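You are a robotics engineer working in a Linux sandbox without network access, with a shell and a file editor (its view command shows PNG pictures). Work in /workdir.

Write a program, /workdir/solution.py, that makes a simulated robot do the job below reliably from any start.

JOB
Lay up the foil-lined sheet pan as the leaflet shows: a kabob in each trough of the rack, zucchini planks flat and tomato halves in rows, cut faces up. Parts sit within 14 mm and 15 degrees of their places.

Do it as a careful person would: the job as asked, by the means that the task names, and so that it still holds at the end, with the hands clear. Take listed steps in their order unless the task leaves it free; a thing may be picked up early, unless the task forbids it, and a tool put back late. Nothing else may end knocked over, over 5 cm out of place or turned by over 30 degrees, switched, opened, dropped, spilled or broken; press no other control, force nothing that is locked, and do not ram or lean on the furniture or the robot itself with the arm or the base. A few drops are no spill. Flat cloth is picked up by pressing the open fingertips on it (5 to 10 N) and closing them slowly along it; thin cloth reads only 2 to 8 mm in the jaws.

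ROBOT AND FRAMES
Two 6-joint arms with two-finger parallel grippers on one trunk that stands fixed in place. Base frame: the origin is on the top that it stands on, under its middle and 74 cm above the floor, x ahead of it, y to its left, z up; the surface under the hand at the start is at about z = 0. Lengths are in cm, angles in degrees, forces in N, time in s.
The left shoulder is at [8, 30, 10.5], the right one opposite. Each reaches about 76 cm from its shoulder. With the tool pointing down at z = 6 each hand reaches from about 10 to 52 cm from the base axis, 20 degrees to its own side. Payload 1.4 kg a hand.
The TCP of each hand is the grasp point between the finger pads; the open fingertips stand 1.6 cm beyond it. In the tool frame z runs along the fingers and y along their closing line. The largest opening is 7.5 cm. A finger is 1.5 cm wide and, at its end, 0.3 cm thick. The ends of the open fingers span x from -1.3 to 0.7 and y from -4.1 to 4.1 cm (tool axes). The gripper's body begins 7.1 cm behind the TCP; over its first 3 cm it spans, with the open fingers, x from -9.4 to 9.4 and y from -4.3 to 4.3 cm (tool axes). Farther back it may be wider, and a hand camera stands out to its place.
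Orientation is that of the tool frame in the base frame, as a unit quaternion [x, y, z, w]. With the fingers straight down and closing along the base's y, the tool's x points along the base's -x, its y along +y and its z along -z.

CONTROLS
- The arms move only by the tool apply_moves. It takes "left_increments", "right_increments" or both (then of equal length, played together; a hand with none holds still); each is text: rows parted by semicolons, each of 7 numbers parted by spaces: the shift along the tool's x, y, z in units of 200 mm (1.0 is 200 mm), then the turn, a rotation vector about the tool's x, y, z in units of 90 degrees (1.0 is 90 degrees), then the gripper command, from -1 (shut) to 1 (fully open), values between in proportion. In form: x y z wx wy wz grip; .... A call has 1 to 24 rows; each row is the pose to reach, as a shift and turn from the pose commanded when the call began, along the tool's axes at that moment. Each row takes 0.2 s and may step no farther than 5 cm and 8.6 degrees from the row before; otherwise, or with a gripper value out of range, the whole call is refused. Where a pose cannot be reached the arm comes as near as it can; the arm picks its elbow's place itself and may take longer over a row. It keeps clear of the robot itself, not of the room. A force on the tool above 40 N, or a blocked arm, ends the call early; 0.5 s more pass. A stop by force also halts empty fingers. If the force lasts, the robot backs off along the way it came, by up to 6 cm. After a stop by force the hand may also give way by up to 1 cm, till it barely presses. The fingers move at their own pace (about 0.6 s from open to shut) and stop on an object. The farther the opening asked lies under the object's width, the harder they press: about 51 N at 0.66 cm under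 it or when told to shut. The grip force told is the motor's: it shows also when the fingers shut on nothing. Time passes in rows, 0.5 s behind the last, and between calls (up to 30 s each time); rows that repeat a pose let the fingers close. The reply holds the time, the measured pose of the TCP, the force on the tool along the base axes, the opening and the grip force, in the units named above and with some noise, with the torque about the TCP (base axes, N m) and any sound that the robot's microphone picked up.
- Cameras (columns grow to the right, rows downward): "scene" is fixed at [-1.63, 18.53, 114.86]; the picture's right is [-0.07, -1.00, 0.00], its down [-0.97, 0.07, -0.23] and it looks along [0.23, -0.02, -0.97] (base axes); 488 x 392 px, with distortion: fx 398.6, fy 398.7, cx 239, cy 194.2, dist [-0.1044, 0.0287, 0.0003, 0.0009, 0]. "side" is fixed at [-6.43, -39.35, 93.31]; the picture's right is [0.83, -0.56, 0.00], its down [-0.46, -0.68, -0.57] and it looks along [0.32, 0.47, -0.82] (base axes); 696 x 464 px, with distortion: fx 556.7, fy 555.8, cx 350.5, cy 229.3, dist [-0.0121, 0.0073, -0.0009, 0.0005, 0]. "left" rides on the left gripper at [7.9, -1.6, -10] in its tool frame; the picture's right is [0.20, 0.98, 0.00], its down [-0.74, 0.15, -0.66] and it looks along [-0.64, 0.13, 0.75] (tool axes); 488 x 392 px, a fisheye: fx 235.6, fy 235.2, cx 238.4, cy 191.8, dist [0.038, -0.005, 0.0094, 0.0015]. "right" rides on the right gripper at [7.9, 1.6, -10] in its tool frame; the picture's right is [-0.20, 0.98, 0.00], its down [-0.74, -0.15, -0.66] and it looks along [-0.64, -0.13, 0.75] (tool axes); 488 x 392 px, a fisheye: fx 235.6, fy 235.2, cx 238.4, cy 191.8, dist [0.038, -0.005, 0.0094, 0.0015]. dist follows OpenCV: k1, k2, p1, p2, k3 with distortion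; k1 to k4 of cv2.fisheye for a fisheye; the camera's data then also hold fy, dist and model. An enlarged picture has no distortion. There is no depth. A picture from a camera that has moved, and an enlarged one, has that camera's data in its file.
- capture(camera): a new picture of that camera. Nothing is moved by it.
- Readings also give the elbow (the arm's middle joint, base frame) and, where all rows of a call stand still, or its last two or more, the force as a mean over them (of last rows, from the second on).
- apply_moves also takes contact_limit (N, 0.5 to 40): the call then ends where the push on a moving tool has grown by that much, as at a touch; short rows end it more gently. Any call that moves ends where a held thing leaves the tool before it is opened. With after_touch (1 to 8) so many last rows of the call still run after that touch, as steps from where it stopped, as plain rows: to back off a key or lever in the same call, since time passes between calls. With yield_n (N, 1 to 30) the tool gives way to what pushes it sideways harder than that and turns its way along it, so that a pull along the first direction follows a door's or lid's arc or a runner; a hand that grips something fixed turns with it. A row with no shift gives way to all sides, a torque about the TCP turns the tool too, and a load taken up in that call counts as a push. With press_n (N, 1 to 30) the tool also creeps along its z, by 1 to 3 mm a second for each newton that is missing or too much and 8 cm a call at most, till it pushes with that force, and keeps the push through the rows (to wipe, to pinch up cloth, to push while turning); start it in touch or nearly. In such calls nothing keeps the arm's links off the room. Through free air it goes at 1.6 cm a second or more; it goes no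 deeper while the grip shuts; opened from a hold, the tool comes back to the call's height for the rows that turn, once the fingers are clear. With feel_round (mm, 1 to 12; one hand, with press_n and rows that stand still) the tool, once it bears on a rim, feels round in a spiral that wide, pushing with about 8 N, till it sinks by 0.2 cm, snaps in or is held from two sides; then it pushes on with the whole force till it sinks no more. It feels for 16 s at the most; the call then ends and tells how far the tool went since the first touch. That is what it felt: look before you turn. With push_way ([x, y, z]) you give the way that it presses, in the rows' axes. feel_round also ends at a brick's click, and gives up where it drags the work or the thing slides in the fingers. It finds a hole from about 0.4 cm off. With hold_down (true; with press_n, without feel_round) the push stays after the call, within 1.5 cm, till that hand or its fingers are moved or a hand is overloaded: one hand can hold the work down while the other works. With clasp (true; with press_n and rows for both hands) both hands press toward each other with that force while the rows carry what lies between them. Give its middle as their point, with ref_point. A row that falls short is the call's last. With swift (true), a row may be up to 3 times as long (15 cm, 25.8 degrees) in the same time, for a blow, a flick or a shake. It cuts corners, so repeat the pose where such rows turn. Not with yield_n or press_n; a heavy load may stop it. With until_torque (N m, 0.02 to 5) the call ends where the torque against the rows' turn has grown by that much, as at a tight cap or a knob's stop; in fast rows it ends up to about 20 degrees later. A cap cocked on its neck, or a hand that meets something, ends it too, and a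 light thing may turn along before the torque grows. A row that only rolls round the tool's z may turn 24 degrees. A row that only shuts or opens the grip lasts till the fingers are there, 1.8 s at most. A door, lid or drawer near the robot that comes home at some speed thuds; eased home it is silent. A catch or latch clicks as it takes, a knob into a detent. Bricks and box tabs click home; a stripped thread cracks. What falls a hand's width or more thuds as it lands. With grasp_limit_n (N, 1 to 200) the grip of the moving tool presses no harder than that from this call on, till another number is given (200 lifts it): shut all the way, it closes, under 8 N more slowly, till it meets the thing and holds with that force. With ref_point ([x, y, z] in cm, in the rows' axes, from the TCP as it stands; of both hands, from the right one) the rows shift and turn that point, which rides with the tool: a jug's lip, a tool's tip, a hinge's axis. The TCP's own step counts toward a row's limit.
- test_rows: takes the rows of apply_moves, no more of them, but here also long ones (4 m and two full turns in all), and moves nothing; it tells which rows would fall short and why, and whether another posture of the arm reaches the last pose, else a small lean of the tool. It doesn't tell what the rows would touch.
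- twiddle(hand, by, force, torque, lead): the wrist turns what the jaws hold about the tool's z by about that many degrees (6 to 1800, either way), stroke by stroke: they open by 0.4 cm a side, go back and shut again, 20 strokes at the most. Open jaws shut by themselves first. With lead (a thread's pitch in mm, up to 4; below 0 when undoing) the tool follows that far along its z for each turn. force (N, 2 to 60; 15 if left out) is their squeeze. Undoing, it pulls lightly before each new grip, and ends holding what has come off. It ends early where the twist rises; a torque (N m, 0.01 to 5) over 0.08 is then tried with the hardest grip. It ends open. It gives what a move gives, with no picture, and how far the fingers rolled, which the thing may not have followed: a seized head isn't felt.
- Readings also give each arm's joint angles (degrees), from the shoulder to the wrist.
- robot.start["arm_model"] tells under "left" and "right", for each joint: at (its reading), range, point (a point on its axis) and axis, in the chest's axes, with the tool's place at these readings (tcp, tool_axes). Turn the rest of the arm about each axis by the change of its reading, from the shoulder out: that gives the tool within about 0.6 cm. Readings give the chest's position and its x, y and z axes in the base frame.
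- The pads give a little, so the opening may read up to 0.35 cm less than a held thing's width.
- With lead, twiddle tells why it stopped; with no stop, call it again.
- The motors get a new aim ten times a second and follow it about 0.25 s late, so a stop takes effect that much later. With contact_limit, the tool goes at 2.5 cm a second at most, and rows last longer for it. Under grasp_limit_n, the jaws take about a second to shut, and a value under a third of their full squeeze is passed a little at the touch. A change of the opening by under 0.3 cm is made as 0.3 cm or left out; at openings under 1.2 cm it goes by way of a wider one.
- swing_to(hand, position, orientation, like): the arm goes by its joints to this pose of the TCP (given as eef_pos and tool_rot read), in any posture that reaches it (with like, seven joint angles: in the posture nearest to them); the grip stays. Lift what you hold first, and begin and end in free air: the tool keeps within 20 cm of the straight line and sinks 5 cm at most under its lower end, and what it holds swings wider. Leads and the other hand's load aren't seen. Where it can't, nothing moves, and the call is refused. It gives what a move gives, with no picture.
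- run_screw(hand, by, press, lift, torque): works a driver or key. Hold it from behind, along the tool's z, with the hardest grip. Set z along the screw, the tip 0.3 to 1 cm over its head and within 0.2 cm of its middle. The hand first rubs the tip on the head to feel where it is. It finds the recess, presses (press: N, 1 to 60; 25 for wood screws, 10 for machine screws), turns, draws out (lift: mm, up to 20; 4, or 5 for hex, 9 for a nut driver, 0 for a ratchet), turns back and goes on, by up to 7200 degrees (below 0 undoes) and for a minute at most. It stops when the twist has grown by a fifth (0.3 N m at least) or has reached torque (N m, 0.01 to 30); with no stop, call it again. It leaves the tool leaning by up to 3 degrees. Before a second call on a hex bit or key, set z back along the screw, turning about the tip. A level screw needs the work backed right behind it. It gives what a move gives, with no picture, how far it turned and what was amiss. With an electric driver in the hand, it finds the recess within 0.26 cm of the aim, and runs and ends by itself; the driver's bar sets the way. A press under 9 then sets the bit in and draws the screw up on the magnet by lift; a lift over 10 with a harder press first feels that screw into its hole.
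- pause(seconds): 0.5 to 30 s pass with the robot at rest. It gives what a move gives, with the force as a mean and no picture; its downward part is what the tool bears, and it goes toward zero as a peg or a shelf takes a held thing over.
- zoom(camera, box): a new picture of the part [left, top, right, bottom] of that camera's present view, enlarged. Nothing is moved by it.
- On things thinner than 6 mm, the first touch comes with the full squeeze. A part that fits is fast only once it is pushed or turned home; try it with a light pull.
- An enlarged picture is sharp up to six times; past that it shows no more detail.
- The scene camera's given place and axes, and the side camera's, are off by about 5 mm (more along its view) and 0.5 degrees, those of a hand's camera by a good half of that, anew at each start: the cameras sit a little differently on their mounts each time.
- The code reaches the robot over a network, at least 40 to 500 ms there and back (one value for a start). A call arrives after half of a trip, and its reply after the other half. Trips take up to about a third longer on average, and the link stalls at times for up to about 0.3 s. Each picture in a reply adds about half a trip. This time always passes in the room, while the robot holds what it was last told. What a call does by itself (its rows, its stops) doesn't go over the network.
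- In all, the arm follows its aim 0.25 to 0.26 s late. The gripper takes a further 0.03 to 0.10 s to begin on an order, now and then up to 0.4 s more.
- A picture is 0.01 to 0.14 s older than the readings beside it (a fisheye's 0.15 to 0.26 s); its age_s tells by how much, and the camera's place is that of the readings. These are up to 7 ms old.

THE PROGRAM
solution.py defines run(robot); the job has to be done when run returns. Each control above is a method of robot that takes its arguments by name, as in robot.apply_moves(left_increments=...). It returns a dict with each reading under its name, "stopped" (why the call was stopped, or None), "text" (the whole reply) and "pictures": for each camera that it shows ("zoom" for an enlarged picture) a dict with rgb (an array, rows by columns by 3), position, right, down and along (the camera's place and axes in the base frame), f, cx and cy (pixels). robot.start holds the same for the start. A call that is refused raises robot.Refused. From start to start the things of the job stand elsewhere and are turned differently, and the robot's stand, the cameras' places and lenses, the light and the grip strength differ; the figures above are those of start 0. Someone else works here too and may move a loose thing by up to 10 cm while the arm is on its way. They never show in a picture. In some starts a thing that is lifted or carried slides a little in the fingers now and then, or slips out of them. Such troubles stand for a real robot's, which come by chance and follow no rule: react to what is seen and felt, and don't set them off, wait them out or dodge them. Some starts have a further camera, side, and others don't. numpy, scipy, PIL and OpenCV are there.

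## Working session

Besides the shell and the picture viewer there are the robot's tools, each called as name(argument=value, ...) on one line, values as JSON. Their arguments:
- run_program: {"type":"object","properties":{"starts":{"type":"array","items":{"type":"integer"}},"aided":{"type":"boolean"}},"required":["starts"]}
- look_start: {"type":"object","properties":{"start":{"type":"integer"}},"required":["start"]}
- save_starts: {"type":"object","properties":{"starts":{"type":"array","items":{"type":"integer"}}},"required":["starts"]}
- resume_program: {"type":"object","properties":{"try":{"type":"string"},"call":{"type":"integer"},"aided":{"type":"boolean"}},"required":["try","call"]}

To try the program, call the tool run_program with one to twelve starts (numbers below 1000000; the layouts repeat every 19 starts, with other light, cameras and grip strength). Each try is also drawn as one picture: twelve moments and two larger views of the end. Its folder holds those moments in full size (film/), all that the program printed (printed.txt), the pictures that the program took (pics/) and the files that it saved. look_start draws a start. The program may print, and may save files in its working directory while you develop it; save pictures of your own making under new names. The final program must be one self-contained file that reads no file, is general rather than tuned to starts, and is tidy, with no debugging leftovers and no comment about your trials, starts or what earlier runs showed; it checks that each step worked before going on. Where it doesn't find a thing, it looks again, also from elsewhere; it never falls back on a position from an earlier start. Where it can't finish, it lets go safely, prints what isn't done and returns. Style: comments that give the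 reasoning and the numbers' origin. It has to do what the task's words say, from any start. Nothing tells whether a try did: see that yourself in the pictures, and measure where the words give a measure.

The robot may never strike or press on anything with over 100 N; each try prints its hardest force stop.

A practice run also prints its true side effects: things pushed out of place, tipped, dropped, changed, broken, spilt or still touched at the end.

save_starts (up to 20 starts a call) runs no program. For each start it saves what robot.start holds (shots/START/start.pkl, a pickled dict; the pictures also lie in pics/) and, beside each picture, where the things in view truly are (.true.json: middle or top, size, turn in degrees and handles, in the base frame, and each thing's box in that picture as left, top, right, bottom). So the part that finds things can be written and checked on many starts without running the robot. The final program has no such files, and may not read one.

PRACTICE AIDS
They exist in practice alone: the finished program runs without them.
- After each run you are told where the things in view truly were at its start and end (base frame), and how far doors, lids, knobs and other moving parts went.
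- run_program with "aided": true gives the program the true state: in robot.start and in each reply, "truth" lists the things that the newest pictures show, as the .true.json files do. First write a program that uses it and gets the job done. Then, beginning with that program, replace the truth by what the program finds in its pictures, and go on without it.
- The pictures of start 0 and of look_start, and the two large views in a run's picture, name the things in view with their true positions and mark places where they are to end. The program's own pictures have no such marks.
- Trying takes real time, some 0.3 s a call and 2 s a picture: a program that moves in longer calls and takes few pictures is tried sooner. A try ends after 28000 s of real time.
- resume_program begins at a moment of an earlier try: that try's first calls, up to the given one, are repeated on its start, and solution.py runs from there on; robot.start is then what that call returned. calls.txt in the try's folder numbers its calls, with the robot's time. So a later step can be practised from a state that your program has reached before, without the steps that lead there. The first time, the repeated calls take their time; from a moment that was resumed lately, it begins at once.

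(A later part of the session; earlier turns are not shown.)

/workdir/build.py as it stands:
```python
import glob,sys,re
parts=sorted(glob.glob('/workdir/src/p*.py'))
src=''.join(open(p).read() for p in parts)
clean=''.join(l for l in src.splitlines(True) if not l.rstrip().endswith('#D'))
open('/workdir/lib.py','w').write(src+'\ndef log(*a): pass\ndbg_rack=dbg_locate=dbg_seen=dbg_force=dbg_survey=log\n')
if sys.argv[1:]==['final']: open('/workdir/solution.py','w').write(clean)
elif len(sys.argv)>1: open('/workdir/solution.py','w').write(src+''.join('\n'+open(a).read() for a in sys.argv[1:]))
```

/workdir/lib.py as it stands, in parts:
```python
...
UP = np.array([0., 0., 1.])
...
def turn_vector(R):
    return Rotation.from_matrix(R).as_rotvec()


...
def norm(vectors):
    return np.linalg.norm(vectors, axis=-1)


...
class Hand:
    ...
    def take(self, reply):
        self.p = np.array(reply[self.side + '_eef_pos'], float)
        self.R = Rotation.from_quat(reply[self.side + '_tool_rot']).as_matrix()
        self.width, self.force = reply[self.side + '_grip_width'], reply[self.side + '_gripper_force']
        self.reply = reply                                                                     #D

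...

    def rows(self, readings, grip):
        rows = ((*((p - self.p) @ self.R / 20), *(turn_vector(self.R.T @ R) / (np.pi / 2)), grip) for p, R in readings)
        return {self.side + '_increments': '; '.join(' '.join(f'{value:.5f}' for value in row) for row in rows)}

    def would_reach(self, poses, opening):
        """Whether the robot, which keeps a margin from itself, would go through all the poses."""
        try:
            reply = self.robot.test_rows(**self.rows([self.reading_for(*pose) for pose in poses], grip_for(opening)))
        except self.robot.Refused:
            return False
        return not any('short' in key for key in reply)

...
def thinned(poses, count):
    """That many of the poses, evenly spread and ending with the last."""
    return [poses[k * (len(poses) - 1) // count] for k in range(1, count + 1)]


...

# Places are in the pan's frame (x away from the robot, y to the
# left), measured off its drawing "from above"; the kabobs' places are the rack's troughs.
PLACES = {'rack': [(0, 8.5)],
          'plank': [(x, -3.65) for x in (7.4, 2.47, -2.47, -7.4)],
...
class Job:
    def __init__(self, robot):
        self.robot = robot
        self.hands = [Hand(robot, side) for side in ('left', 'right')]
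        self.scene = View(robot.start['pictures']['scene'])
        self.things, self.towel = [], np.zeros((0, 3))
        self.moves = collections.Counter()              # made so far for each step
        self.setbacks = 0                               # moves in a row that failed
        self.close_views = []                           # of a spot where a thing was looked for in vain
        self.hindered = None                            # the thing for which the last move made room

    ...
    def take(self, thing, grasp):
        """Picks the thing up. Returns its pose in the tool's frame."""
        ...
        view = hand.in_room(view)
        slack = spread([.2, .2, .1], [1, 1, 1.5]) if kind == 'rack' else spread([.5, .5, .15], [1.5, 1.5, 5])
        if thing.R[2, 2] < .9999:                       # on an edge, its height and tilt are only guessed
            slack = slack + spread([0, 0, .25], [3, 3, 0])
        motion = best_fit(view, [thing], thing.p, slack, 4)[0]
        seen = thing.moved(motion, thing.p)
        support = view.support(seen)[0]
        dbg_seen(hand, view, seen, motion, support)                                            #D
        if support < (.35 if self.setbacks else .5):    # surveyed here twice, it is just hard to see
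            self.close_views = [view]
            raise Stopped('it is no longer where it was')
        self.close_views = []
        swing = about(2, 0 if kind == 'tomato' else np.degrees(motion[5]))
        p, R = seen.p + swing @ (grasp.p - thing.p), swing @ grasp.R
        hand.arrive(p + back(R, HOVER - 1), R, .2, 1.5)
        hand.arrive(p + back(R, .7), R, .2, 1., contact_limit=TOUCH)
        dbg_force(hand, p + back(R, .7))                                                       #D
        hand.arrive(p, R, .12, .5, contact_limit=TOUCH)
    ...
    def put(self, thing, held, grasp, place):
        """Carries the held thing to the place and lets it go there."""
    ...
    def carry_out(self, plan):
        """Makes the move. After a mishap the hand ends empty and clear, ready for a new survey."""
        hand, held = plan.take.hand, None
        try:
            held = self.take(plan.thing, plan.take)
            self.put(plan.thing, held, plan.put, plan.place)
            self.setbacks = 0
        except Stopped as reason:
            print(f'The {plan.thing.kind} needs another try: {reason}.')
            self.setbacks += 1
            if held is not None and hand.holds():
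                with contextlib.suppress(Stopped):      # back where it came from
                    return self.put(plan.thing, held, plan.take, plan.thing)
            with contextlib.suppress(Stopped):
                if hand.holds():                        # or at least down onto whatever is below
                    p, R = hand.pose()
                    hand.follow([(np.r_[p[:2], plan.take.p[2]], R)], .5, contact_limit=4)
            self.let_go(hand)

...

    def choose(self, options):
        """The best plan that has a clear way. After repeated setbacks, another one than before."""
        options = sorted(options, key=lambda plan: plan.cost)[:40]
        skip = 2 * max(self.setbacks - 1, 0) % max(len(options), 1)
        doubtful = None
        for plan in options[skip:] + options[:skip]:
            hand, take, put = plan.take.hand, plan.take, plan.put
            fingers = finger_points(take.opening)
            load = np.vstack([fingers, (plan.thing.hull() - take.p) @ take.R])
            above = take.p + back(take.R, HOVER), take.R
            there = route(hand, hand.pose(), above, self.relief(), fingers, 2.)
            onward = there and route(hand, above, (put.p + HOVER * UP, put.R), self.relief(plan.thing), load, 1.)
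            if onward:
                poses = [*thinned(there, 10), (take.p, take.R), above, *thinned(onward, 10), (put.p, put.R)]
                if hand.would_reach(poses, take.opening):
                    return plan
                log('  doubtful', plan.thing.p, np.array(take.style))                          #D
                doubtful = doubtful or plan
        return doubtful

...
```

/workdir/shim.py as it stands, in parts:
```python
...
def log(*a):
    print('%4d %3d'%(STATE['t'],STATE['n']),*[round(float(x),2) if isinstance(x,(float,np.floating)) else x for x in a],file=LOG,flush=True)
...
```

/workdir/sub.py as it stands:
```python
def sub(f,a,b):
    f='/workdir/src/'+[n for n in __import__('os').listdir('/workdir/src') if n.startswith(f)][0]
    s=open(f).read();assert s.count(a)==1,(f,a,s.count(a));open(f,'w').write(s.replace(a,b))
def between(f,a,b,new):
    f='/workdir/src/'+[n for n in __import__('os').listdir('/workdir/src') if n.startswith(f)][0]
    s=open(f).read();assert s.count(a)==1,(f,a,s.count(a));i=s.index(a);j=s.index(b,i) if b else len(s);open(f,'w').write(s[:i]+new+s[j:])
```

```bash
cd /workdir && cat > /tmp/e.py <<'EOF'
from sub import *
between('p4','    def rows(self, readings, grip):','    def would_reach','''    def rows(self, readings, grip):
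        rows, swing = [], np.zeros(3)
        for p, R in readings:
            short = turn_vector(self.R.T @ R)
            long = short * (1 - 2 * np.pi / (norm(short) + 1e-9))       # past half a turn, keep on that way round
            swing = short if norm(short - swing) < norm(long - swing) else long
            rows.append((*((p - self.p) @ self.R / 20), *(swing / (np.pi / 2)), grip))
        return {self.side + '_increments': '; '.join(' '.join(f'{value:.5f}' for value in row) for row in rows)}

''')
sub('p4','''            long = short * (1 - 2 * np.pi / (norm(short) + 1e-9))       # past half a turn, keep on that way round
            swing = short if norm(short - swing) < norm(long - swing) else long
''','''            long = short * (1 - 2 * np.pi / (norm(short) + 1e-9))       # the same turn, the other way round
            swing = min(short, long, key=lambda way: norm(way - swing))
''')
sub('p6',"        self.setbacks = 0                               # moves in a row that failed\n","        self.failed = []                                # the grasps of moves that went wrong\n")
sub('p6',"        if support < (.35 if self.setbacks else .5):    # surveyed here twice, it is just hard to see\n",
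"        again = any(norm(failed.p - grasp.p) < 3 for failed in self.failed)\n        if support < (.35 if again else .5):            # surveyed here twice, it is just hard to see\n")
sub('p6',"            self.setbacks = 0\n","")
sub('p6',"            self.setbacks += 1\n","            self.failed.append(plan.take)\n")
between('p6','    def choose(self, options):','            hand, take, put =','''    def choose(self, options):
        """The best plan that has a clear way. A grasp counts as dearer for each time that it failed."""
        def cost(plan):
            return plan.cost + sum(norm(failed.p - plan.take.p) < 2 and norm(turn_vector(failed.R.T @ plan.take.R)) < .1
                                   for failed in self.failed)

        doubtful = None
        for plan in sorted(options, key=cost)[:40]:
''')
sub('p6','''                poses = [*thinned(there, 10), (take.p, take.R), above, *thinned(onward, 10), (put.p, put.R)]
                if hand.would_reach(poses, take.opening):
''','''                # A little lower and wider than planned, since the close look will still shift the grasp.
                poses = [*thinned(there, 10), (take.p - .3 * UP, take.R), above, *thinned(onward, 10), (put.p, put.R)]
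                if hand.would_reach(poses, take.opening + .8):
''')
sub('p6','''# Places are in the pan's frame (x away from the robot, y to the
# left), measured off its drawing "from above"; the kabobs' places are the rack's troughs.
''','''# Places in the pan's frame (x away from the robot, y to the left), measured off the leaflet's
# drawing "from above". The kabobs' places are the rack's troughs.
''')
EOF
python3 /tmp/e.py && python3 build.py shim.py && python3 -c "import lib" && grep -n setbacks src/*.py; cat > st.sh <<'EOF'
#!/bin/bash
# short status of runs
python3 ev.py "$@"
for r in "$@"; do echo "== $r calls $(tail -1 $r/log.txt | awk '{print $2" t "$1}') doubtful $(grep -c doubtful $r/log.txt) stopped $(grep -c STOPPED $r/log.txt) reach $(grep -c 'out of reach' $r/log.txt) sound $(grep -c 'TEXT.*sound' $r/log.txt)"; grep -v '^The pan is laid' $r/printed.txt | cut -c1-200 | head -8; done
EOF
chmod +x st.sh
```

```text
(no output)
```

run_program(starts=[1,4,6,9,10,11], aided=true)

```text
start 1: the program ran to its end; ended at 784 s after 431 calls; force stops 0; side effects: none; picture: runs/035_start1/film.png
truly, at the start (base frame, cm): foil-lined sheet pan middle [33.9, 7.5, 1.2], turned -3.0 degrees; kabob rack middle [26.8, 38.0, 1.7], turned 3.0 degrees; shaped beef kabob middle [39.3, 42.5, 1.9], turned -177.0 degrees; zucchini plank middle [24.5, -19.2, 1.3], turned -86.0 degrees; shaped beef kabob middle [32.7, 53.8, 1.6], turned -177.0 degrees; zucchini plank middle [31.1, -18.4, 1.3], turned -93.0 degrees; shaped beef kabob middle [59.2, 43.8, 1.5], turned -25.0 degrees; zucchini plank middle [37.7, -19.2, 1.3], turned -88.0 degrees; shaped beef kabob middle [40.9, 30.7, 1.9], turned 1.0 degrees; zucchini plank middle [44.3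, -18.4, 1.3], turned -95.0 degrees; tomato half middle [25.9, -29.5, 1.6], turned -90.0 degrees; tomato half middle [34.0, -31.1, 1.6], turned -57.0 degrees; tomato half middle [58.1, -23.7, 1.2], turned -121.0 degrees; vegetable platter middle [34.4, -23.5, 0.6], turned -90.0 degrees; meat platter middle [33.6, 38.4, 0.6], turned -87.0 degrees; checked tea towel middle [30.6, -54.0, 1.8], its own corners [[27.6, -46.0, 0.1], [21.8, -51.8, 1.8], [37.5, -64.5, 0.1], [44.5, -49.7, 0.1]], 33% lying open
truly, at the end (base frame, cm): foil-lined sheet pan middle [33.9, 7.5, 1.2], turned -3.0 degrees; kabob rack middle [34.3, 15.5, 1.7], turned -93.0 degrees; shaped beef kabob middle [36.7, 15.3, 2.8], turned 87.0 degrees; zucchini plank middle [31.4, 3.9, 1.3], turned -92.0 degrees; shaped beef kabob middle [32.0, 15.5, 2.9], turned 87.0 degrees; zucchini plank middle [36.4, 3.5, 1.3], turned -92.0 degrees; shaped beef kabob middle [27.2, 15.8, 2.9], turned -93.0 degrees; zucchini plank middle [41.4, 3.1, 1.3], turned -92.0 degrees; shaped beef kabob middle [41.5, 14.9, 2.8], turned 87.0 degrees; zucchini plank middle [26.6, 3.9, 1.3], turned -93.0 degrees; tomato half middle [33.5, -4.6, 1.6], turned -90.0 degrees; tomato half middle [40.0, -4.9, 1.6], turned -54.0 degrees; tomato half middle [27.3, -4.0, 1.6], turned -97.0 degrees; checked tea towel middle [30.6, -54.0, 1.8], its own corners [[27.6, -46.0, 0.1], [21.8, -51.8, 1.8], [37.5, -64.5, 0.1], [44.5, -49.7, 0.1]], 33% lying open; meat platter middle [33.6, 38.4, 0.6], turned -87.0 degrees
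The pan is laid up as the leaflet shows.

start 4: the program ran to its end; ended at 831 s after 468 calls; force stops 0; side effects: none; picture: runs/035_start4/film.png
truly, at the start (base frame, cm): foil-lined sheet pan middle [37.1, 3.2, 1.2], turned 3.0 degrees; kabob rack middle [32.6, 34.5, 1.7], turned 0.0 degrees; shaped beef kabob middle [46.9, 42.6, 1.9], turned 2.0 degrees; zucchini plank middle [18.5, -8.9, 0.9], turned 103.0 degrees; shaped beef kabob middle [47.1, 33.6, 1.9], turned -171.0 degrees; zucchini plank middle [36.1, -23.4, 1.3], turned -93.0 degrees; shaped beef kabob middle [54.3, 54.2, 1.5], turned 12.0 degrees; zucchini plank middle [42.7, -24.2, 1.3], turned -88.0 degrees; shaped beef kabob middle [46.3, 26.4, 1.9], turned -2.0 degrees; zucchini plank middle [49.3, -23.4, 1.3], turned -95.0 degrees; tomato half middle [30.9, -34.5, 1.6], turned -90.0 degrees; tomato half middle [43.1, -47.1, 1.2], turned -43.0 degrees; tomato half middle [28.4, -20.2, 1.6], turned 117.0 degrees; vegetable platter middle [39.4, -28.5, 0.6], turned -90.0 degrees; meat platter middle [39.4, 34.5, 0.6], turned -90.0 degrees; checked tea towel middle [35.6, -59.0, 1.8], its own corners [[32.6, -51.0, 0.1], [26.8, -56.8, 1.8], [42.5, -69.5, 0.1], [49.5, -54.7, 0.1]], 33% lying open
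truly, at the end (base frame, cm): foil-lined sheet pan middle [37.1, 3.2, 1.2], turned 3.0 degrees; kabob rack middle [36.5, 11.6, 1.7], turned -87.0 degrees; shaped beef kabob middle [34.1, 11.4, 2.9], turned -87.0 degrees; zucchini plank middle [39.8, -0.5, 1.3], turned 93.0 degrees; shaped beef kabob middle [39.0, 11.5, 2.8], turned 93.0 degrees; zucchini plank middle [35.0, -0.6, 1.3], turned -87.0 degrees; shaped beef kabob middle [29.3, 11.1, 2.9], turned -87.0 degrees; zucchini plank middle [45.0, -0.1, 1.3], turned -86.0 degrees; shaped beef kabob middle [43.7, 11.9, 2.8], turned -87.0 degrees; zucchini plank middle [30.1, -0.9, 1.3], turned -86.0 degrees; tomato half middle [38.1, -8.4, 1.6], turned -40.0 degrees; tomato half middle [31.3, -9.0, 1.6], turned -43.0 degrees; tomato half middle [44.3, -8.3, 1.6], turned -140.0 degrees
The kabob needs another try: the held thing left the tool.
The plank needs another try: it is no longer where it was.
The pan is laid up as the leaflet shows.

start 6: the program ran to its end; ended at 848 s after 441 calls; force stops 0; side effects: none; picture: runs/035_start6/film.png
truly, at the start (base frame, cm): foil-lined sheet pan middle [38.1, -2.0, 1.2], turned 3.0 degrees; kabob rack middle [32.6, 29.5, 1.7], turned 0.0 degrees; shaped beef kabob middle [61.6, 33.5, 1.5], turned 79.0 degrees; zucchini plank middle [29.5, -29.2, 1.3], turned -86.0 degrees; shaped beef kabob middle [36.6, 46.1, 1.5], turned 13.0 degrees; zucchini plank middle [36.1, -28.4, 1.3], turned -93.0 degrees; shaped beef kabob middle [19.7, 11.6, 1.5], turned 115.0 degrees; zucchini plank middle [15.5, -20.9, 0.9], turned -26.0 degrees; shaped beef kabob middle [45.1, 23.1, 2.0], turned -82.0 degrees; zucchini plank middle [49.3, -28.4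, 1.3], turned -95.0 degrees; tomato half middle [30.9, -39.5, 1.6], turned -90.0 degrees; tomato half middle [45.6, -37.3, 1.6], turned 89.0 degrees; tomato half middle [59.3, -38.4, 1.2], turned 167.0 degrees; meat platter middle [39.4, 29.5, 0.6], turned -90.0 degrees; vegetable platter middle [39.4, -33.5, 0.6], turned -90.0 degrees; checked tea towel middle [35.6, -64.0, 1.8], its own corners [[32.6, -56.0, 0.1], [26.8, -61.8, 1.8], [42.5, -74.5, 0.1], [49.5, -59.7, 0.1]], 33% lying open
truly, at the end (base frame, cm): foil-lined sheet pan middle [38.1, -2.0, 1.2], turned 3.0 degrees; kabob rack middle [37.7, 6.4, 1.7], turned -86.0 degrees; shaped beef kabob middle [30.4, 5.7, 2.9], turned 94.0 degrees; zucchini plank middle [41.0, -5.6, 1.3], turned -86.0 degrees; shaped beef kabob middle [35.3, 6.1, 2.9], turned -86.0 degrees; zucchini plank middle [45.9, -5.5, 1.3], turned -86.0 degrees; shaped beef kabob middle [40.1, 6.6, 2.8], turned 94.0 degrees; zucchini plank middle [35.8, -5.7, 1.3], turned 94.0 degrees; shaped beef kabob middle [44.9, 6.7, 2.8], turned 94.0 degrees; zucchini plank middle [31.1, -6.3, 1.3], turned -86.0 degrees; tomato half middle [38.9, -14.0, 1.6], turned -78.0 degrees; tomato half middle [45.7, -13.5, 1.6], turned 137.0 degrees; tomato half middle [32.8, -14.1, 1.6], turned -144.0 degrees
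The pan is laid up as the leaflet shows.

start 9: the program ran to its end; ended at 734 s after 459 calls; force stops 0; side effects: none; picture: runs/035_start9/film.png
truly, at the start (base frame, cm): foil-lined sheet pan middle [37.4, 3.0, 1.2], turned 0.0 degrees; kabob rack middle [25.1, 34.3, 1.8], turned 5.0 degrees; shaped beef kabob middle [59.8, 35.8, 1.5], turned -19.0 degrees; zucchini plank middle [13.4, -2.8, 0.9], turned -67.0 degrees; shaped beef kabob middle [39.3, 42.3, 1.9], turned -153.0 degrees; zucchini plank middle [36.1, -23.4, 1.3], turned -93.0 degrees; shaped beef kabob middle [44.2, 36.6, 1.9], turned 19.0 degrees; zucchini plank middle [42.7, -24.2, 1.3], turned -88.0 degrees; shaped beef kabob middle [42.4, 29.5, 1.9], turned -150.0 degrees; zucchini plank middle [49.3, -23.4, 1.3], turned -95.0 degrees; tomato half middle [35.7, -34.6, 1.6], turned -126.0 degrees; tomato half middle [61.1, -21.6, 1.2], turned 54.0 degrees; tomato half middle [51.5, -37.6, 1.6], turned -174.0 degrees; vegetable platter middle [39.4, -28.5, 0.6], turned -90.0 degrees; meat platter middle [36.2, 37.0, 0.6], turned -73.0 degrees; checked tea towel middle [35.6, -59.0, 1.8], its own corners [[32.6, -51.0, 0.1], [26.8, -56.8, 1.8], [42.5, -69.5, 0.1], [49.5, -54.7, 0.1]], 33% lying open
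truly, at the end (base frame, cm): foil-lined sheet pan middle [37.4, 3.0, 1.2], turned 0.0 degrees; kabob rack middle [37.5, 11.1, 1.7], turned -90.0 degrees; shaped beef kabob middle [30.3, 11.1, 2.9], turned -90.0 degrees; zucchini plank middle [35.1, -0.8, 1.3], turned -90.0 degrees; shaped beef kabob middle [35.1, 11.0, 2.9], turned 90.0 degrees; zucchini plank middle [40.1, -0.8, 1.3], turned -90.0 degrees; shaped beef kabob middle [44.7, 11.0, 2.8], turned -90.0 degrees; zucchini plank middle [44.9, -0.6, 1.3], turned -89.0 degrees; shaped beef kabob middle [40.0, 10.9, 2.9], turned 90.0 degrees; zucchini plank middle [30.3, -0.7, 1.3], turned -90.0 degrees; tomato half middle [44.1, -8.9, 1.6], turned -66.0 degrees; tomato half middle [31.2, -8.7, 1.6], turned 79.0 degrees; tomato half middle [38.0, -8.5, 1.6], turned 103.0 degrees; checked tea towel middle [35.6, -59.0, 1.8], its own corners [[32.6, -51.0, 0.1], [26.8, -56.8, 1.8], [42.5, -69.5, 0.1], [49.5, -54.7, 0.1]], 33% lying open
The plank needs another try: it is no longer where it was.
The pan is laid up as the leaflet shows.

start 10: the program ran to its end; ended at 650 s after 411 calls; force stops 0; side effects: none; picture: runs/035_start10/film.png
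truly, at the start (base frame, cm): foil-lined sheet pan middle [33.2, -2.6, 1.2], turned 3.0 degrees; kabob rack middle [21.6, 27.6, 1.8], turned 24.0 degrees; shaped beef kabob middle [60.7, 25.3, 1.5], turned 104.0 degrees; zucchini plank middle [23.9, -30.3, 1.3], turned -76.0 degrees; shaped beef kabob middle [41.3, 32.2, 1.9], turned -2.0 degrees; zucchini plank middle [35.8, -25.8, 1.3], turned 163.0 degrees; shaped beef kabob middle [41.9, 26.8, 1.9], turned 2.0 degrees; zucchini plank middle [36.7, -40.1, 1.3], turned 37.0 degrees; shaped beef kabob middle [47.0, 47.3, 1.5], turned 120.0 degrees; zucchini plank middle [44.3, -28.4, 1.3], turned -95.0 degrees; tomato half middle [25.9, -39.5, 1.6], turned -90.0 degrees; tomato half middle [6.9, -15.1, 1.2], turned -81.0 degrees; tomato half middle [12.0, -44.4, 1.2], turned 80.0 degrees; meat platter middle [34.4, 29.5, 0.6], turned -90.0 degrees; vegetable platter middle [34.4, -33.5, 0.6], turned -90.0 degrees; leaflet middle [60.7, -5.3, 13.3], turned -92.0 degrees
truly, at the end (base frame, cm): foil-lined sheet pan middle [33.2, -2.6, 1.2], turned 3.0 degrees; kabob rack middle [32.9, 5.8, 1.7], turned -87.0 degrees; shaped beef kabob middle [25.8, 5.4, 2.9], turned -87.0 degrees; zucchini plank middle [31.0, -6.5, 1.3], turned -87.0 degrees; shaped beef kabob middle [35.2, 5.9, 2.9], turned -87.0 degrees; zucchini plank middle [36.0, -6.1, 1.3], turned -87.0 degrees; shaped beef kabob middle [40.1, 6.1, 2.8], turned -87.0 degrees; zucchini plank middle [26.1, -6.8, 1.3], turned 93.0 degrees; shaped beef kabob middle [30.5, 5.7, 2.8], turned -87.0 degrees; zucchini plank middle [40.9, -6.1, 1.3], turned -87.0 degrees; tomato half middle [40.6, -14.4, 1.6], turned -55.0 degrees; tomato half middle [33.9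, -14.4, 1.6], turned -58.0 degrees; tomato half middle [27.4, -14.8, 1.6], turned 126.0 degrees; checked tea towel middle [30.6, -64.0, 1.8], its own corners [[27.6, -56.0, 0.1], [21.8, -61.8, 1.8], [37.5, -74.5, 0.1], [44.5, -59.7, 0.1]], 33% lying open
The pan is laid up as the leaflet shows.

start 11: the program ran to its end; ended at 735 s after 412 calls; force stops 0; side effects: none; picture: runs/035_start11/film.png
truly, at the start (base frame, cm): foil-lined sheet pan middle [29.4, 8.3, 1.2], turned 3.0 degrees; kabob rack middle [21.3, 40.8, 1.7], turned 2.0 degrees; shaped beef kabob middle [49.4, 40.1, 1.5], turned 94.0 degrees; zucchini plank middle [20.3, -38.3, 0.9], turned 9.0 degrees; shaped beef kabob middle [34.9, 44.0, 1.9], turned 0.0 degrees; zucchini plank middle [8.9, -12.3, 0.9], turned -1.0 degrees; shaped beef kabob middle [35.7, 38.7, 1.9], turned 4.0 degrees; zucchini plank middle [31.4, -17.9, 1.3], turned -90.0 degrees; shaped beef kabob middle [35.4, 33.2, 1.9], turned 0.0 degrees; zucchini plank middle [38.0, -17.3, 1.3], turned -97.0 degrees; tomato half middle [24.3, -26.1, 1.6], turned 174.0 degrees; tomato half middle [49.1, -28.1, 1.2], turned 18.0 degrees; tomato half middle [39.1, -26.5, 1.6], turned -15.0 degrees; vegetable platter middle [27.9, -22.1, 0.6], turned -92.0 degrees; meat platter middle [28.1, 41.1, 0.6], turned -88.0 degrees; leaflet middle [55.3, 10.4, 13.3], turned -89.0 degrees
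truly, at the end (base frame, cm): foil-lined sheet pan middle [29.4, 8.3, 1.2], turned 3.0 degrees; kabob rack middle [28.9, 16.5, 1.7], turned -87.0 degrees; shaped beef kabob middle [21.8, 16.1, 2.9], turned 93.0 degrees; zucchini plank middle [22.4, 4.3, 1.3], turned 94.0 degrees; shaped beef kabob middle [26.5, 16.4, 2.9], turned -87.0 degrees; zucchini plank middle [27.2, 4.4, 1.3], turned -87.0 degrees; shaped beef kabob middle [36.1, 16.9, 2.9], turned -87.0 degrees; zucchini plank middle [37.2, 5.0, 1.3], turned -86.0 degrees; shaped beef kabob middle [31.4, 16.8, 2.9], turned -87.0 degrees; zucchini plank middle [32.2, 4.6, 1.3], turned -87.0 degrees; tomato half middle [30.3, -3.7, 1.6], turned -138.0 degrees; tomato half middle [23.7, -4.1, 1.6], turned 54.0 degrees; tomato half middle [36.6, -3.5, 1.6], turned -15.0 degrees; checked tea towel middle [25.6, -54.0, 1.8], its own corners [[22.6, -46.0, 0.1], [16.8, -51.8, 1.8], [32.5, -64.5, 0.1], [39.5, -49.7, 0.1]], 33% lying open; meat platter middle [28.1, 41.1, 0.6], turned -88.0 degrees; vegetable platter middle [27.9, -22.1, 0.6], turned -92.0 degrees
The pan is laid up as the leaflet shows.
```

```bash
cd /workdir && ./st.sh runs/035_*
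```

```text
035_start1 r1 0.49 (-0.0 -0.5) 0° k4 0.71 (+0.0 -0.6) 0° p4 0.67 (+0.3 -0.2) 1° t3 0.54 (+0.3 -0.1) 0° | moves 12 search 0 tilted [86, 4, 1]
035_start10 r1 0.17 (+0.1 -0.1) 0° k4 0.26 (+0.1 -0.1) 0° p4 0.43 (+0.1 -0.1) 0° t3 0.40 (+0.1 -0.1) 0° | moves 12 search 0 tilted [9, 2]
035_start11 r1 0.29 (-0.1 -0.3) 0° k4 0.31 (-0.0 -0.2) 0° p4 0.47 (+0.2 -0.1) 1° t3 0.33 (+0.2 -0.2) 0° | moves 12 search 0 tilted [6, 2, 2, 2]
035_start4 r1 0.18 (-0.2 -0.1) 0° k4 0.31 (-0.1 -0.2) 0° p4 0.57 (+0.2 -0.1) 1° t3 0.45 (+0.2 +0.1) 0° | moves 14 search 0 tilted [6, 1, 56, 1]
035_start6 r1 0.10 (+0.0 -0.1) 1° k4 0.43 (+0.0 -0.2) 1° p4 0.52 (+0.2 -0.1) 1° t3 0.61 (+0.4 -0.1) 0° | moves 12 search 0 tilted [5, 1, 1]
035_start9 r1 0.41 (+0.1 -0.4) 0° k4 0.64 (+0.1 -0.5) 0° p4 0.35 (+0.2 -0.1) 1° t3 0.69 (+0.4 +0.1) 0° | moves 13 search 0 tilted [2, 1, 4]
== runs/035_start1 calls 431 t 779 doubtful 0 stopped 0 reach 0 sound 0
== runs/035_start10 calls 411 t 649 doubtful 0 stopped 0 reach 0 sound 0
== runs/035_start11 calls 412 t 732 doubtful 0 stopped 1 reach 0 sound 0
== runs/035_start4 calls 468 t 828 doubtful 0 stopped 2 reach 0 sound 0
The kabob needs another try: the held thing left the tool.
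The plank needs another try: it is no longer where it was.
== runs/035_start6 calls 441 t 842 doubtful 0 stopped 0 reach 0 sound 0
== runs/035_start9 calls 459 t 732 doubtful 0 stopped 0 reach 0 sound 0
The plank needs another try: it is no longer where it was.
```

run_program(starts=[12,13,15,16,17,18], aided=true)

```text
start 12: the program ran to its end; ended at 770 s after 478 calls; force stops 0; side effects: none; picture: runs/036_start12/film.png
truly, at the start (base frame, cm): foil-lined sheet pan middle [40.2, 15.3, 1.2], turned 3.0 degrees; kabob rack middle [30.2, 46.9, 1.7], turned -4.0 degrees; shaped beef kabob middle [61.6, 50.8, 1.5], turned 126.0 degrees; zucchini plank middle [28.0, -15.1, 1.3], turned -83.0 degrees; shaped beef kabob middle [44.1, 48.5, 1.9], turned -6.0 degrees; zucchini plank middle [34.6, -13.9, 1.3], turned -90.0 degrees; shaped beef kabob middle [56.0, 39.1, 1.7], turned 164.0 degrees; zucchini plank middle [41.2, -14.4, 1.3], turned -85.0 degrees; shaped beef kabob middle [43.3, 37.7, 1.9], turned -6.0 degrees; zucchini plank middle [47.7, -13.2, 1.3], turned -92.0 degrees; tomato half middle [37.1, -25.8, 1.6], turned -40.0 degrees; tomato half middle [50.6, -26.8, 1.6], turned -78.0 degrees; tomato half middle [59.8, -17.6, 1.2], turned -157.0 degrees; meat platter middle [37.0, 46.3, 0.6], turned -94.0 degrees; vegetable platter middle [38.1, -18.8, 0.6], turned -87.0 degrees; checked tea towel middle [35.6, -49.0, 1.8], its own corners [[32.6, -41.0, 0.1], [26.8, -46.8, 1.8], [42.5, -59.5, 0.1], [49.5, -44.7, 0.1]], 33% lying open
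truly, at the end (base frame, cm): foil-lined sheet pan middle [40.2, 15.3, 1.2], turned 3.0 degrees; kabob rack middle [40.0, 24.1, 1.7], turned 93.0 degrees; shaped beef kabob middle [32.9, 23.7, 2.9], turned 93.0 degrees; zucchini plank middle [38.0, 11.5, 1.3], turned -87.0 degrees; shaped beef kabob middle [42.4, 24.2, 2.9], turned 93.0 degrees; zucchini plank middle [48.1, 11.9, 1.3], turned -87.0 degrees; shaped beef kabob middle [37.6, 24.0, 2.9], turned 93.0 degrees; zucchini plank middle [42.9, 11.8, 1.3], turned -87.0 degrees; shaped beef kabob middle [47.1, 24.6, 2.9], turned 93.0 degrees; zucchini plank middle [33.2, 11.2, 1.3], turned -86.0 degrees; tomato half middle [40.9, 3.5, 1.6], turned 56.0 degrees; tomato half middle [34.0, 3.3, 1.6], turned -47.0 degrees; tomato half middle [47.4, 3.9, 1.6], turned -158.0 degrees; checked tea towel middle [35.6, -49.0, 1.8], its own corners [[32.6, -41.0, 0.1], [26.8, -46.8, 1.8], [42.5, -59.5, 0.1], [49.5, -44.7, 0.1]], 33% lying open
The tomato needs another try: it slipped out of the fingers.
The pan is laid up as the leaflet shows.

start 13: the program ran to its end; ended at 743 s after 444 calls; force stops 0; side effects: none; picture: runs/036_start13/film.png
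truly, at the start (base frame, cm): foil-lined sheet pan middle [38.2, 17.8, 1.2], turned 2.0 degrees; kabob rack middle [25.0, 47.6, 1.8], turned 25.0 degrees; shaped beef kabob middle [47.1, 56.3, 1.9], turned 148.0 degrees; zucchini plank middle [17.8, 11.2, 0.9], turned 89.0 degrees; shaped beef kabob middle [61.5, 52.1, 1.5], turned 45.0 degrees; zucchini plank middle [36.1, -8.4, 1.3], turned -93.0 degrees; shaped beef kabob middle [36.9, 69.9, 1.5], turned 155.0 degrees; zucchini plank middle [46.9, -19.1, 1.3], turned 179.0 degrees; shaped beef kabob middle [48.3, 42.0, 1.9], turned -6.0 degrees; zucchini plank middle [49.3, -8.4, 1.3], turned -95.0 degrees; tomato half middle [16.2, 0.8, 1.2], turned -113.0 degrees; tomato half middle [27.4, -14.5, 1.6], turned 56.0 degrees; tomato half middle [57.8, -12.7, 1.2], turned -11.0 degrees; checked tea towel middle [35.6, -44.0, 1.8], its own corners [[32.6, -36.0, 0.1], [26.8, -41.8, 1.8], [42.5, -54.5, 0.1], [49.5, -39.7, 0.1]], 33% lying open; vegetable platter middle [39.4, -13.5, 0.6], turned -90.0 degrees; meat platter middle [39.4, 49.5, 0.6], turned -90.0 degrees
truly, at the end (base frame, cm): foil-lined sheet pan middle [38.2, 17.8, 1.2], turned 2.0 degrees; kabob rack middle [38.2, 26.0, 1.7], turned 92.0 degrees; shaped beef kabob middle [40.5, 26.1, 2.9], turned 92.0 degrees; zucchini plank middle [45.7, 14.0, 1.3], turned 91.0 degrees; shaped beef kabob middle [30.8, 25.9, 2.9], turned -88.0 degrees; zucchini plank middle [40.8, 14.1, 1.3], turned -87.0 degrees; shaped beef kabob middle [35.7, 25.9, 2.9], turned 92.0 degrees; zucchini plank middle [31.1, 13.9, 1.3], turned -87.0 degrees; shaped beef kabob middle [45.3, 26.2, 2.9], turned 92.0 degrees; zucchini plank middle [36.0, 14.0, 1.3], turned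 -87.0 degrees; tomato half middle [45.1, 6.1, 1.6], turned 102.0 degrees; tomato half middle [38.8, 5.8, 1.6], turned -149.0 degrees; tomato half middle [32.6, 5.6, 1.6], turned -35.0 degrees; checked tea towel middle [35.6, -44.0, 1.8], its own corners [[32.6, -36.0, 0.1], [26.8, -41.8, 1.8], [42.5, -54.5, 0.1], [49.5, -39.7, 0.1]], 33% lying open
The tomato needs another try: the force on the tool changed by as much as was asked.
The pan is laid up as the leaflet shows.

start 15: the program ran to its end; ended at 797 s after 419 calls; force stops 0; side effects: none; picture: runs/036_start15/film.png
truly, at the start (base frame, cm): foil-lined sheet pan middle [37.8, -1.9, 1.2], turned 1.0 degrees; kabob rack middle [32.2, 28.5, 1.7], turned 1.0 degrees; shaped beef kabob middle [46.3, 37.0, 1.9], turned 3.0 degrees; zucchini plank middle [8.6, -12.2, 0.9], turned 35.0 degrees; shaped beef kabob middle [45.8, 31.6, 1.9], turned -1.0 degrees; zucchini plank middle [31.2, -25.2, 1.3], turned -3.0 degrees; shaped beef kabob middle [46.5, 22.6, 1.9], turned -86.0 degrees; zucchini plank middle [61.6, -32.1, 0.9], turned -104.0 degrees; shaped beef kabob middle [59.2, 34.3, 1.5], turned -79.0 degrees; zucchini plank middle [49.3, -28.4, 1.3], turned -95.0 degrees; tomato half middle [30.9, -39.5, 1.6], turned -90.0 degrees; tomato half middle [40.0, -37.7, 1.6], turned 113.0 degrees; tomato half middle [50.9, -42.0, 1.6], turned -63.0 degrees; meat platter middle [39.0, 28.7, 0.6], turned -89.0 degrees; vegetable platter middle [39.4, -33.5, 0.6], turned -90.0 degrees; checked tea towel middle [35.6, -64.0, 1.8], its own corners [[32.6, -56.0, 0.1], [26.8, -61.8, 1.8], [42.5, -74.5, 0.1], [49.5, -59.7, 0.1]], 33% lying open
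truly, at the end (base frame, cm): foil-lined sheet pan middle [30.2, -0.8, 1.2], turned 0.0 degrees; kabob rack middle [30.1, 7.5, 1.7], turned -90.0 degrees; shaped beef kabob middle [27.6, 7.5, 2.9], turned -90.0 degrees; zucchini plank middle [37.6, -4.5, 1.3], turned 91.0 degrees; shaped beef kabob middle [32.5, 7.5, 2.8], turned -90.0 degrees; zucchini plank middle [32.7, -4.5, 1.3], turned 92.0 degrees; shaped beef kabob middle [37.2, 7.4, 2.9], turned 90.0 degrees; zucchini plank middle [22.9, -4.2, 1.3], turned -90.0 degrees; shaped beef kabob middle [23.0, 7.6, 2.9], turned 90.0 degrees; zucchini plank middle [27.8, -4.4, 1.3], turned -89.0 degrees; tomato half middle [30.4, -12.7, 1.6], turned -89.0 degrees; tomato half middle [36.8, -12.7, 1.6], turned 113.0 degrees; tomato half middle [23.8, -12.3, 1.6], turned -147.0 degrees
The pan is laid up as the leaflet shows.

start 16: the program ran to its end; ended at 890 s after 465 calls; force stops 0; side effects: none; picture: runs/036_start16/film.png
truly, at the start (base frame, cm): foil-lined sheet pan middle [38.4, 6.4, 1.2], turned -3.0 degrees; kabob rack middle [30.3, 37.9, 1.7], turned 2.0 degrees; shaped beef kabob middle [34.0, 58.0, 1.5], turned 136.0 degrees; zucchini plank middle [13.0, -7.2, 0.9], turned -83.0 degrees; shaped beef kabob middle [44.8, 43.7, 1.9], turned 137.0 degrees; zucchini plank middle [32.7, -18.8, 1.3], turned 21.0 degrees; shaped beef kabob middle [58.7, 38.8, 1.5], turned -89.0 degrees; zucchini plank middle [42.7, -19.2, 1.3], turned -88.0 degrees; shaped beef kabob middle [44.3, 30.4, 1.9], turned 0.0 degrees; zucchini plank middle [49.3, -18.4, 1.3], turned -95.0 degrees; tomato half middle [29.7, -29.7, 1.6], turned 172.0 degrees; tomato half middle [39.4, -29.5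, 1.6], turned -40.0 degrees; tomato half middle [67.7, -19.5, 1.2], turned 57.0 degrees; vegetable platter middle [39.4, -23.5, 0.6], turned -90.0 degrees; meat platter middle [37.1, 38.2, 0.6], turned -88.0 degrees; checked tea towel middle [35.6, -54.0, 1.8], its own corners [[32.6, -46.0, 0.1], [26.8, -51.8, 1.8], [42.5, -64.5, 0.1], [49.5, -49.7, 0.1]], 33% lying open
truly, at the end (base frame, cm): foil-lined sheet pan middle [38.4, 6.4, 1.2], turned -3.0 degrees; kabob rack middle [38.8, 14.8, 1.7], turned -93.0 degrees; shaped beef kabob middle [36.3, 14.8, 2.9], turned -93.0 degrees; zucchini plank middle [35.8, 2.6, 1.3], turned -92.0 degrees; shaped beef kabob middle [41.2, 14.6, 2.8], turned -93.0 degrees; zucchini plank middle [40.9, 2.6, 1.3], turned 88.0 degrees; shaped beef kabob middle [31.7, 15.1, 2.9], turned 87.0 degrees; zucchini plank middle [45.9, 2.0, 1.3], turned -93.0 degrees; shaped beef kabob middle [45.9, 14.4, 2.9], turned 88.0 degrees; zucchini plank middle [31.1, 2.9, 1.3], turned -92.0 degrees; tomato half middle [38.1, -5.5, 1.6], turned -140.0 degrees; tomato half middle [44.5, -5.8, 1.6], turned 81.0 degrees; tomato half middle [31.6, -5.3, 1.6], turned 9.0 degrees; checked tea towel middle [35.6, -54.0, 1.8], its own corners [[32.6, -46.0, 0.1], [26.8, -51.8, 1.8], [42.5, -64.5, 0.1], [49.5, -49.7, 0.1]], 33% lying open
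The pan is laid up as the leaflet shows.

start 17: the program ran to its end; ended at 3170 s after 1761 calls; force stops 0; side effects: pan tomato broken; picture: runs/036_start17/film.png
truly, at the start (base frame, cm): foil-lined sheet pan middle [27.8, -2.9, 1.2], turned -4.0 degrees; kabob rack middle [20.1, 28.8, 1.7], turned 0.0 degrees; shaped beef kabob middle [34.4, 36.9, 1.9], turned 2.0 degrees; zucchini plank middle [22.8, -47.6, 0.9], turned -169.0 degrees; shaped beef kabob middle [33.8, 31.5, 1.9], turned -2.0 degrees; zucchini plank middle [26.1, -28.4, 1.3], turned -93.0 degrees; shaped beef kabob middle [25.8, 46.0, 1.5], turned -155.0 degrees; zucchini plank middle [32.7, -29.2, 1.3], turned -88.0 degrees; shaped beef kabob middle [33.9, 20.7, 1.9], turned -2.0 degrees; zucchini plank middle [39.3, -28.4, 1.3], turned -95.0 degrees; tomato half middle [-2.1, -16.3, 1.2], turned -170.0 degrees; tomato half middle [52.8, -31.3, 1.2], turned -137.0 degrees; tomato half middle [40.4, -47.2, 1.2], turned -157.0 degrees; vegetable platter middle [29.4, -33.5, 0.6], turned -90.0 degrees; meat platter middle [26.9, 28.8, 0.6], turned -90.0 degrees; leaflet middle [54.7, 1.7, 13.3], turned -86.0 degrees
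truly, at the end (base frame, cm): foil-lined sheet pan middle [27.8, -2.9, 1.2], turned -4.0 degrees; kabob rack middle [29.1, 5.6, 1.7], turned -95.0 degrees; shaped beef kabob middle [26.7, 5.7, 2.9], turned -95.0 degrees; zucchini plank middle [20.7, -5.9, 1.3], turned -94.0 degrees; shaped beef kabob middle [31.5, 5.5, 2.8], turned -95.0 degrees; zucchini plank middle [30.3, -6.7, 1.3], turned -94.0 degrees; shaped beef kabob middle [22.0, 6.1, 2.9], turned 85.0 degrees; zucchini plank middle [35.3, -7.3, 1.3], turned -93.0 degrees; shaped beef kabob middle [36.4, 4.9, 2.9], turned -95.0 degrees; zucchini plank middle [25.4, -6.4, 1.3], turned -95.0 degrees; tomato half middle [-2.1, -16.3, 1.2], turned -170.0 degrees; tomato half middle [33.9, -15.4, 1.6], turned -137.0 degrees; tomato half middle [27.0, -14.7, 1.6], turned 120.0 degrees; checked tea towel middle [25.6, -64.0, 1.8], its own corners [[22.6, -56.0, 0.1], [16.8, -61.8, 1.8], [32.5, -74.5, 0.1], [39.5, -59.7, 0.1]], 33% lying open; vegetable platter middle [29.4, -33.4, 0.6], turned -90.0 degrees; meat platter middle [26.9, 28.8, 0.6], turned -90.0 degrees
get there.
The tomato needs another try: the arm cannot get there.
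The tomato needs another try: the arm cannot get there.
The tomato needs another try: the arm cannot get there.
The tomato needs another try: the arm cannot get there.
The tomato needs another try: the arm cannot get there.
The tomato needs another try: the arm cannot get there.
The tomato needs another try: the arm cannot get there.
The tomato needs another try: the arm cannot get there.
The tomato needs another try: the arm cannot get there.
The tomato needs another try: the arm cannot get there.
The tomato needs another try: the arm cannot get there.
The tomato needs another try: the arm cannot get there.
The tomato needs another try: the arm cannot get there.
The tomato needs another try: the arm cannot get there.
The tomato needs another try: the arm cannot get there.
The tomato needs another try: the arm cannot get there.
The tomato needs another try: the arm cannot get there.
The tomato needs another try: the arm cannot get there.
The tomato needs another try: the arm cannot get there.
The tomato needs another try: the arm cannot get there.
The tomato needs another try: the arm cannot get there.
The tomato needs another try: the arm cannot get there.
The tomato needs another try: the arm cannot get there.
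The tomato needs another try: the arm cannot get there.
The tomato needs another try: the arm cannot get there.
The tomato needs another try: the arm cannot get there.
The tomato needs another try: the arm cannot get there.
The tomato needs another try: the arm cannot get there.
The tomato needs another try: the arm cannot get there.
The tomato needs another try: the arm cannot get there.
The tomato needs another try: the arm cannot get there.
The tomato needs another try: the arm cannot get there.
The tomato needs another try: the arm cannot get there.
The tomato needs another try: the arm cannot get there.
The tomato needs another try: the arm cannot get there.
The tomato needs another try: the arm cannot get there.
The tomato needs another try: the arm cannot get there.
The tomato needs another try: the arm cannot get there.
The tomato needs another try: the arm cannot get there.
The tomato needs another try: the arm cannot get there.
The tomato needs another try: the arm cannot get there.
The tomato needs another try: the arm cannot get there.
The tomato needs another try: the arm cannot get there.
The tomato needs another try: the arm cannot get there.
Not in place: 1 x tomato

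start 18: the program ran to its end; ended at 653 s after 427 calls; force stops 0; side effects: none; picture: runs/036_start18/film.png
truly, at the start (base frame, cm): foil-lined sheet pan middle [32.4, 18.0, 1.2], turned 0.0 degrees; kabob rack middle [26.5, 48.2, 1.7], turned 2.0 degrees; shaped beef kabob middle [31.1, 64.4, 1.5], turned -9.0 degrees; zucchini plank middle [21.9, -9.2, 1.3], turned -82.0 degrees; shaped beef kabob middle [40.1, 51.3, 1.9], turned 0.0 degrees; zucchini plank middle [28.4, -7.9, 1.3], turned -89.0 degrees; shaped beef kabob middle [40.9, 46.0, 1.9], turned 4.0 degrees; zucchini plank middle [35.1, -8.1, 1.3], turned -84.0 degrees; shaped beef kabob middle [40.7, 70.9, 1.5], turned 104.0 degrees; zucchini plank middle [41.6, -6.8, 1.3], turned -91.0 degrees; tomato half middle [24.1, -19.3, 1.6], turned -86.0 degrees; tomato half middle [32.9, -20.6, 1.6], turned -14.0 degrees; tomato half middle [29.3, -27.8, 1.2], turned -93.0 degrees; checked tea towel middle [30.6, -44.0, 1.8], its own corners [[27.6, -36.0, 0.1], [21.8, -41.8, 1.8], [37.5, -54.5, 0.1], [44.5, -39.7, 0.1]], 33% lying open; vegetable platter middle [32.1, -12.7, 0.6], turned -86.0 degrees; meat platter middle [33.3, 48.4, 0.6], turned -88.0 degrees
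truly, at the end (base frame, cm): foil-lined sheet pan middle [32.4, 18.0, 1.2], turned 0.0 degrees; kabob rack middle [32.5, 26.5, 1.7], turned 90.0 degrees; shaped beef kabob middle [30.1, 26.5, 2.9], turned 90.0 degrees; zucchini plank middle [30.1, 14.1, 1.3], turned -90.0 degrees; shaped beef kabob middle [34.9, 26.4, 2.9], turned 90.0 degrees; zucchini plank middle [40.0, 14.1, 1.3], turned -91.0 degrees; shaped beef kabob middle [39.7, 26.4, 2.8], turned 90.0 degrees; zucchini plank middle [35.0, 14.2, 1.3], turned -90.0 degrees; shaped beef kabob middle [25.3, 26.6, 2.9], turned 90.0 degrees; zucchini plank middle [25.3, 14.6, 1.3], turned -90.0 degrees; tomato half middle [32.2, 6.1, 1.6], turned 22.0 degrees; tomato half middle [38.8, 6.0, 1.6], turned -146.0 degrees; tomato half middle [26.1, 6.5, 1.6], turned -165.0 degrees; checked tea towel middle [30.6, -44.0, 1.8], its own corners [[27.6, -36.0, 0.1], [21.8, -41.8, 1.8], [37.5, -54.5, 0.1], [44.5, -39.7, 0.1]], 33% lying open; meat platter middle [33.3, 48.4, 0.6], turned -88.0 degrees
The pan is laid up as the leaflet shows.
```

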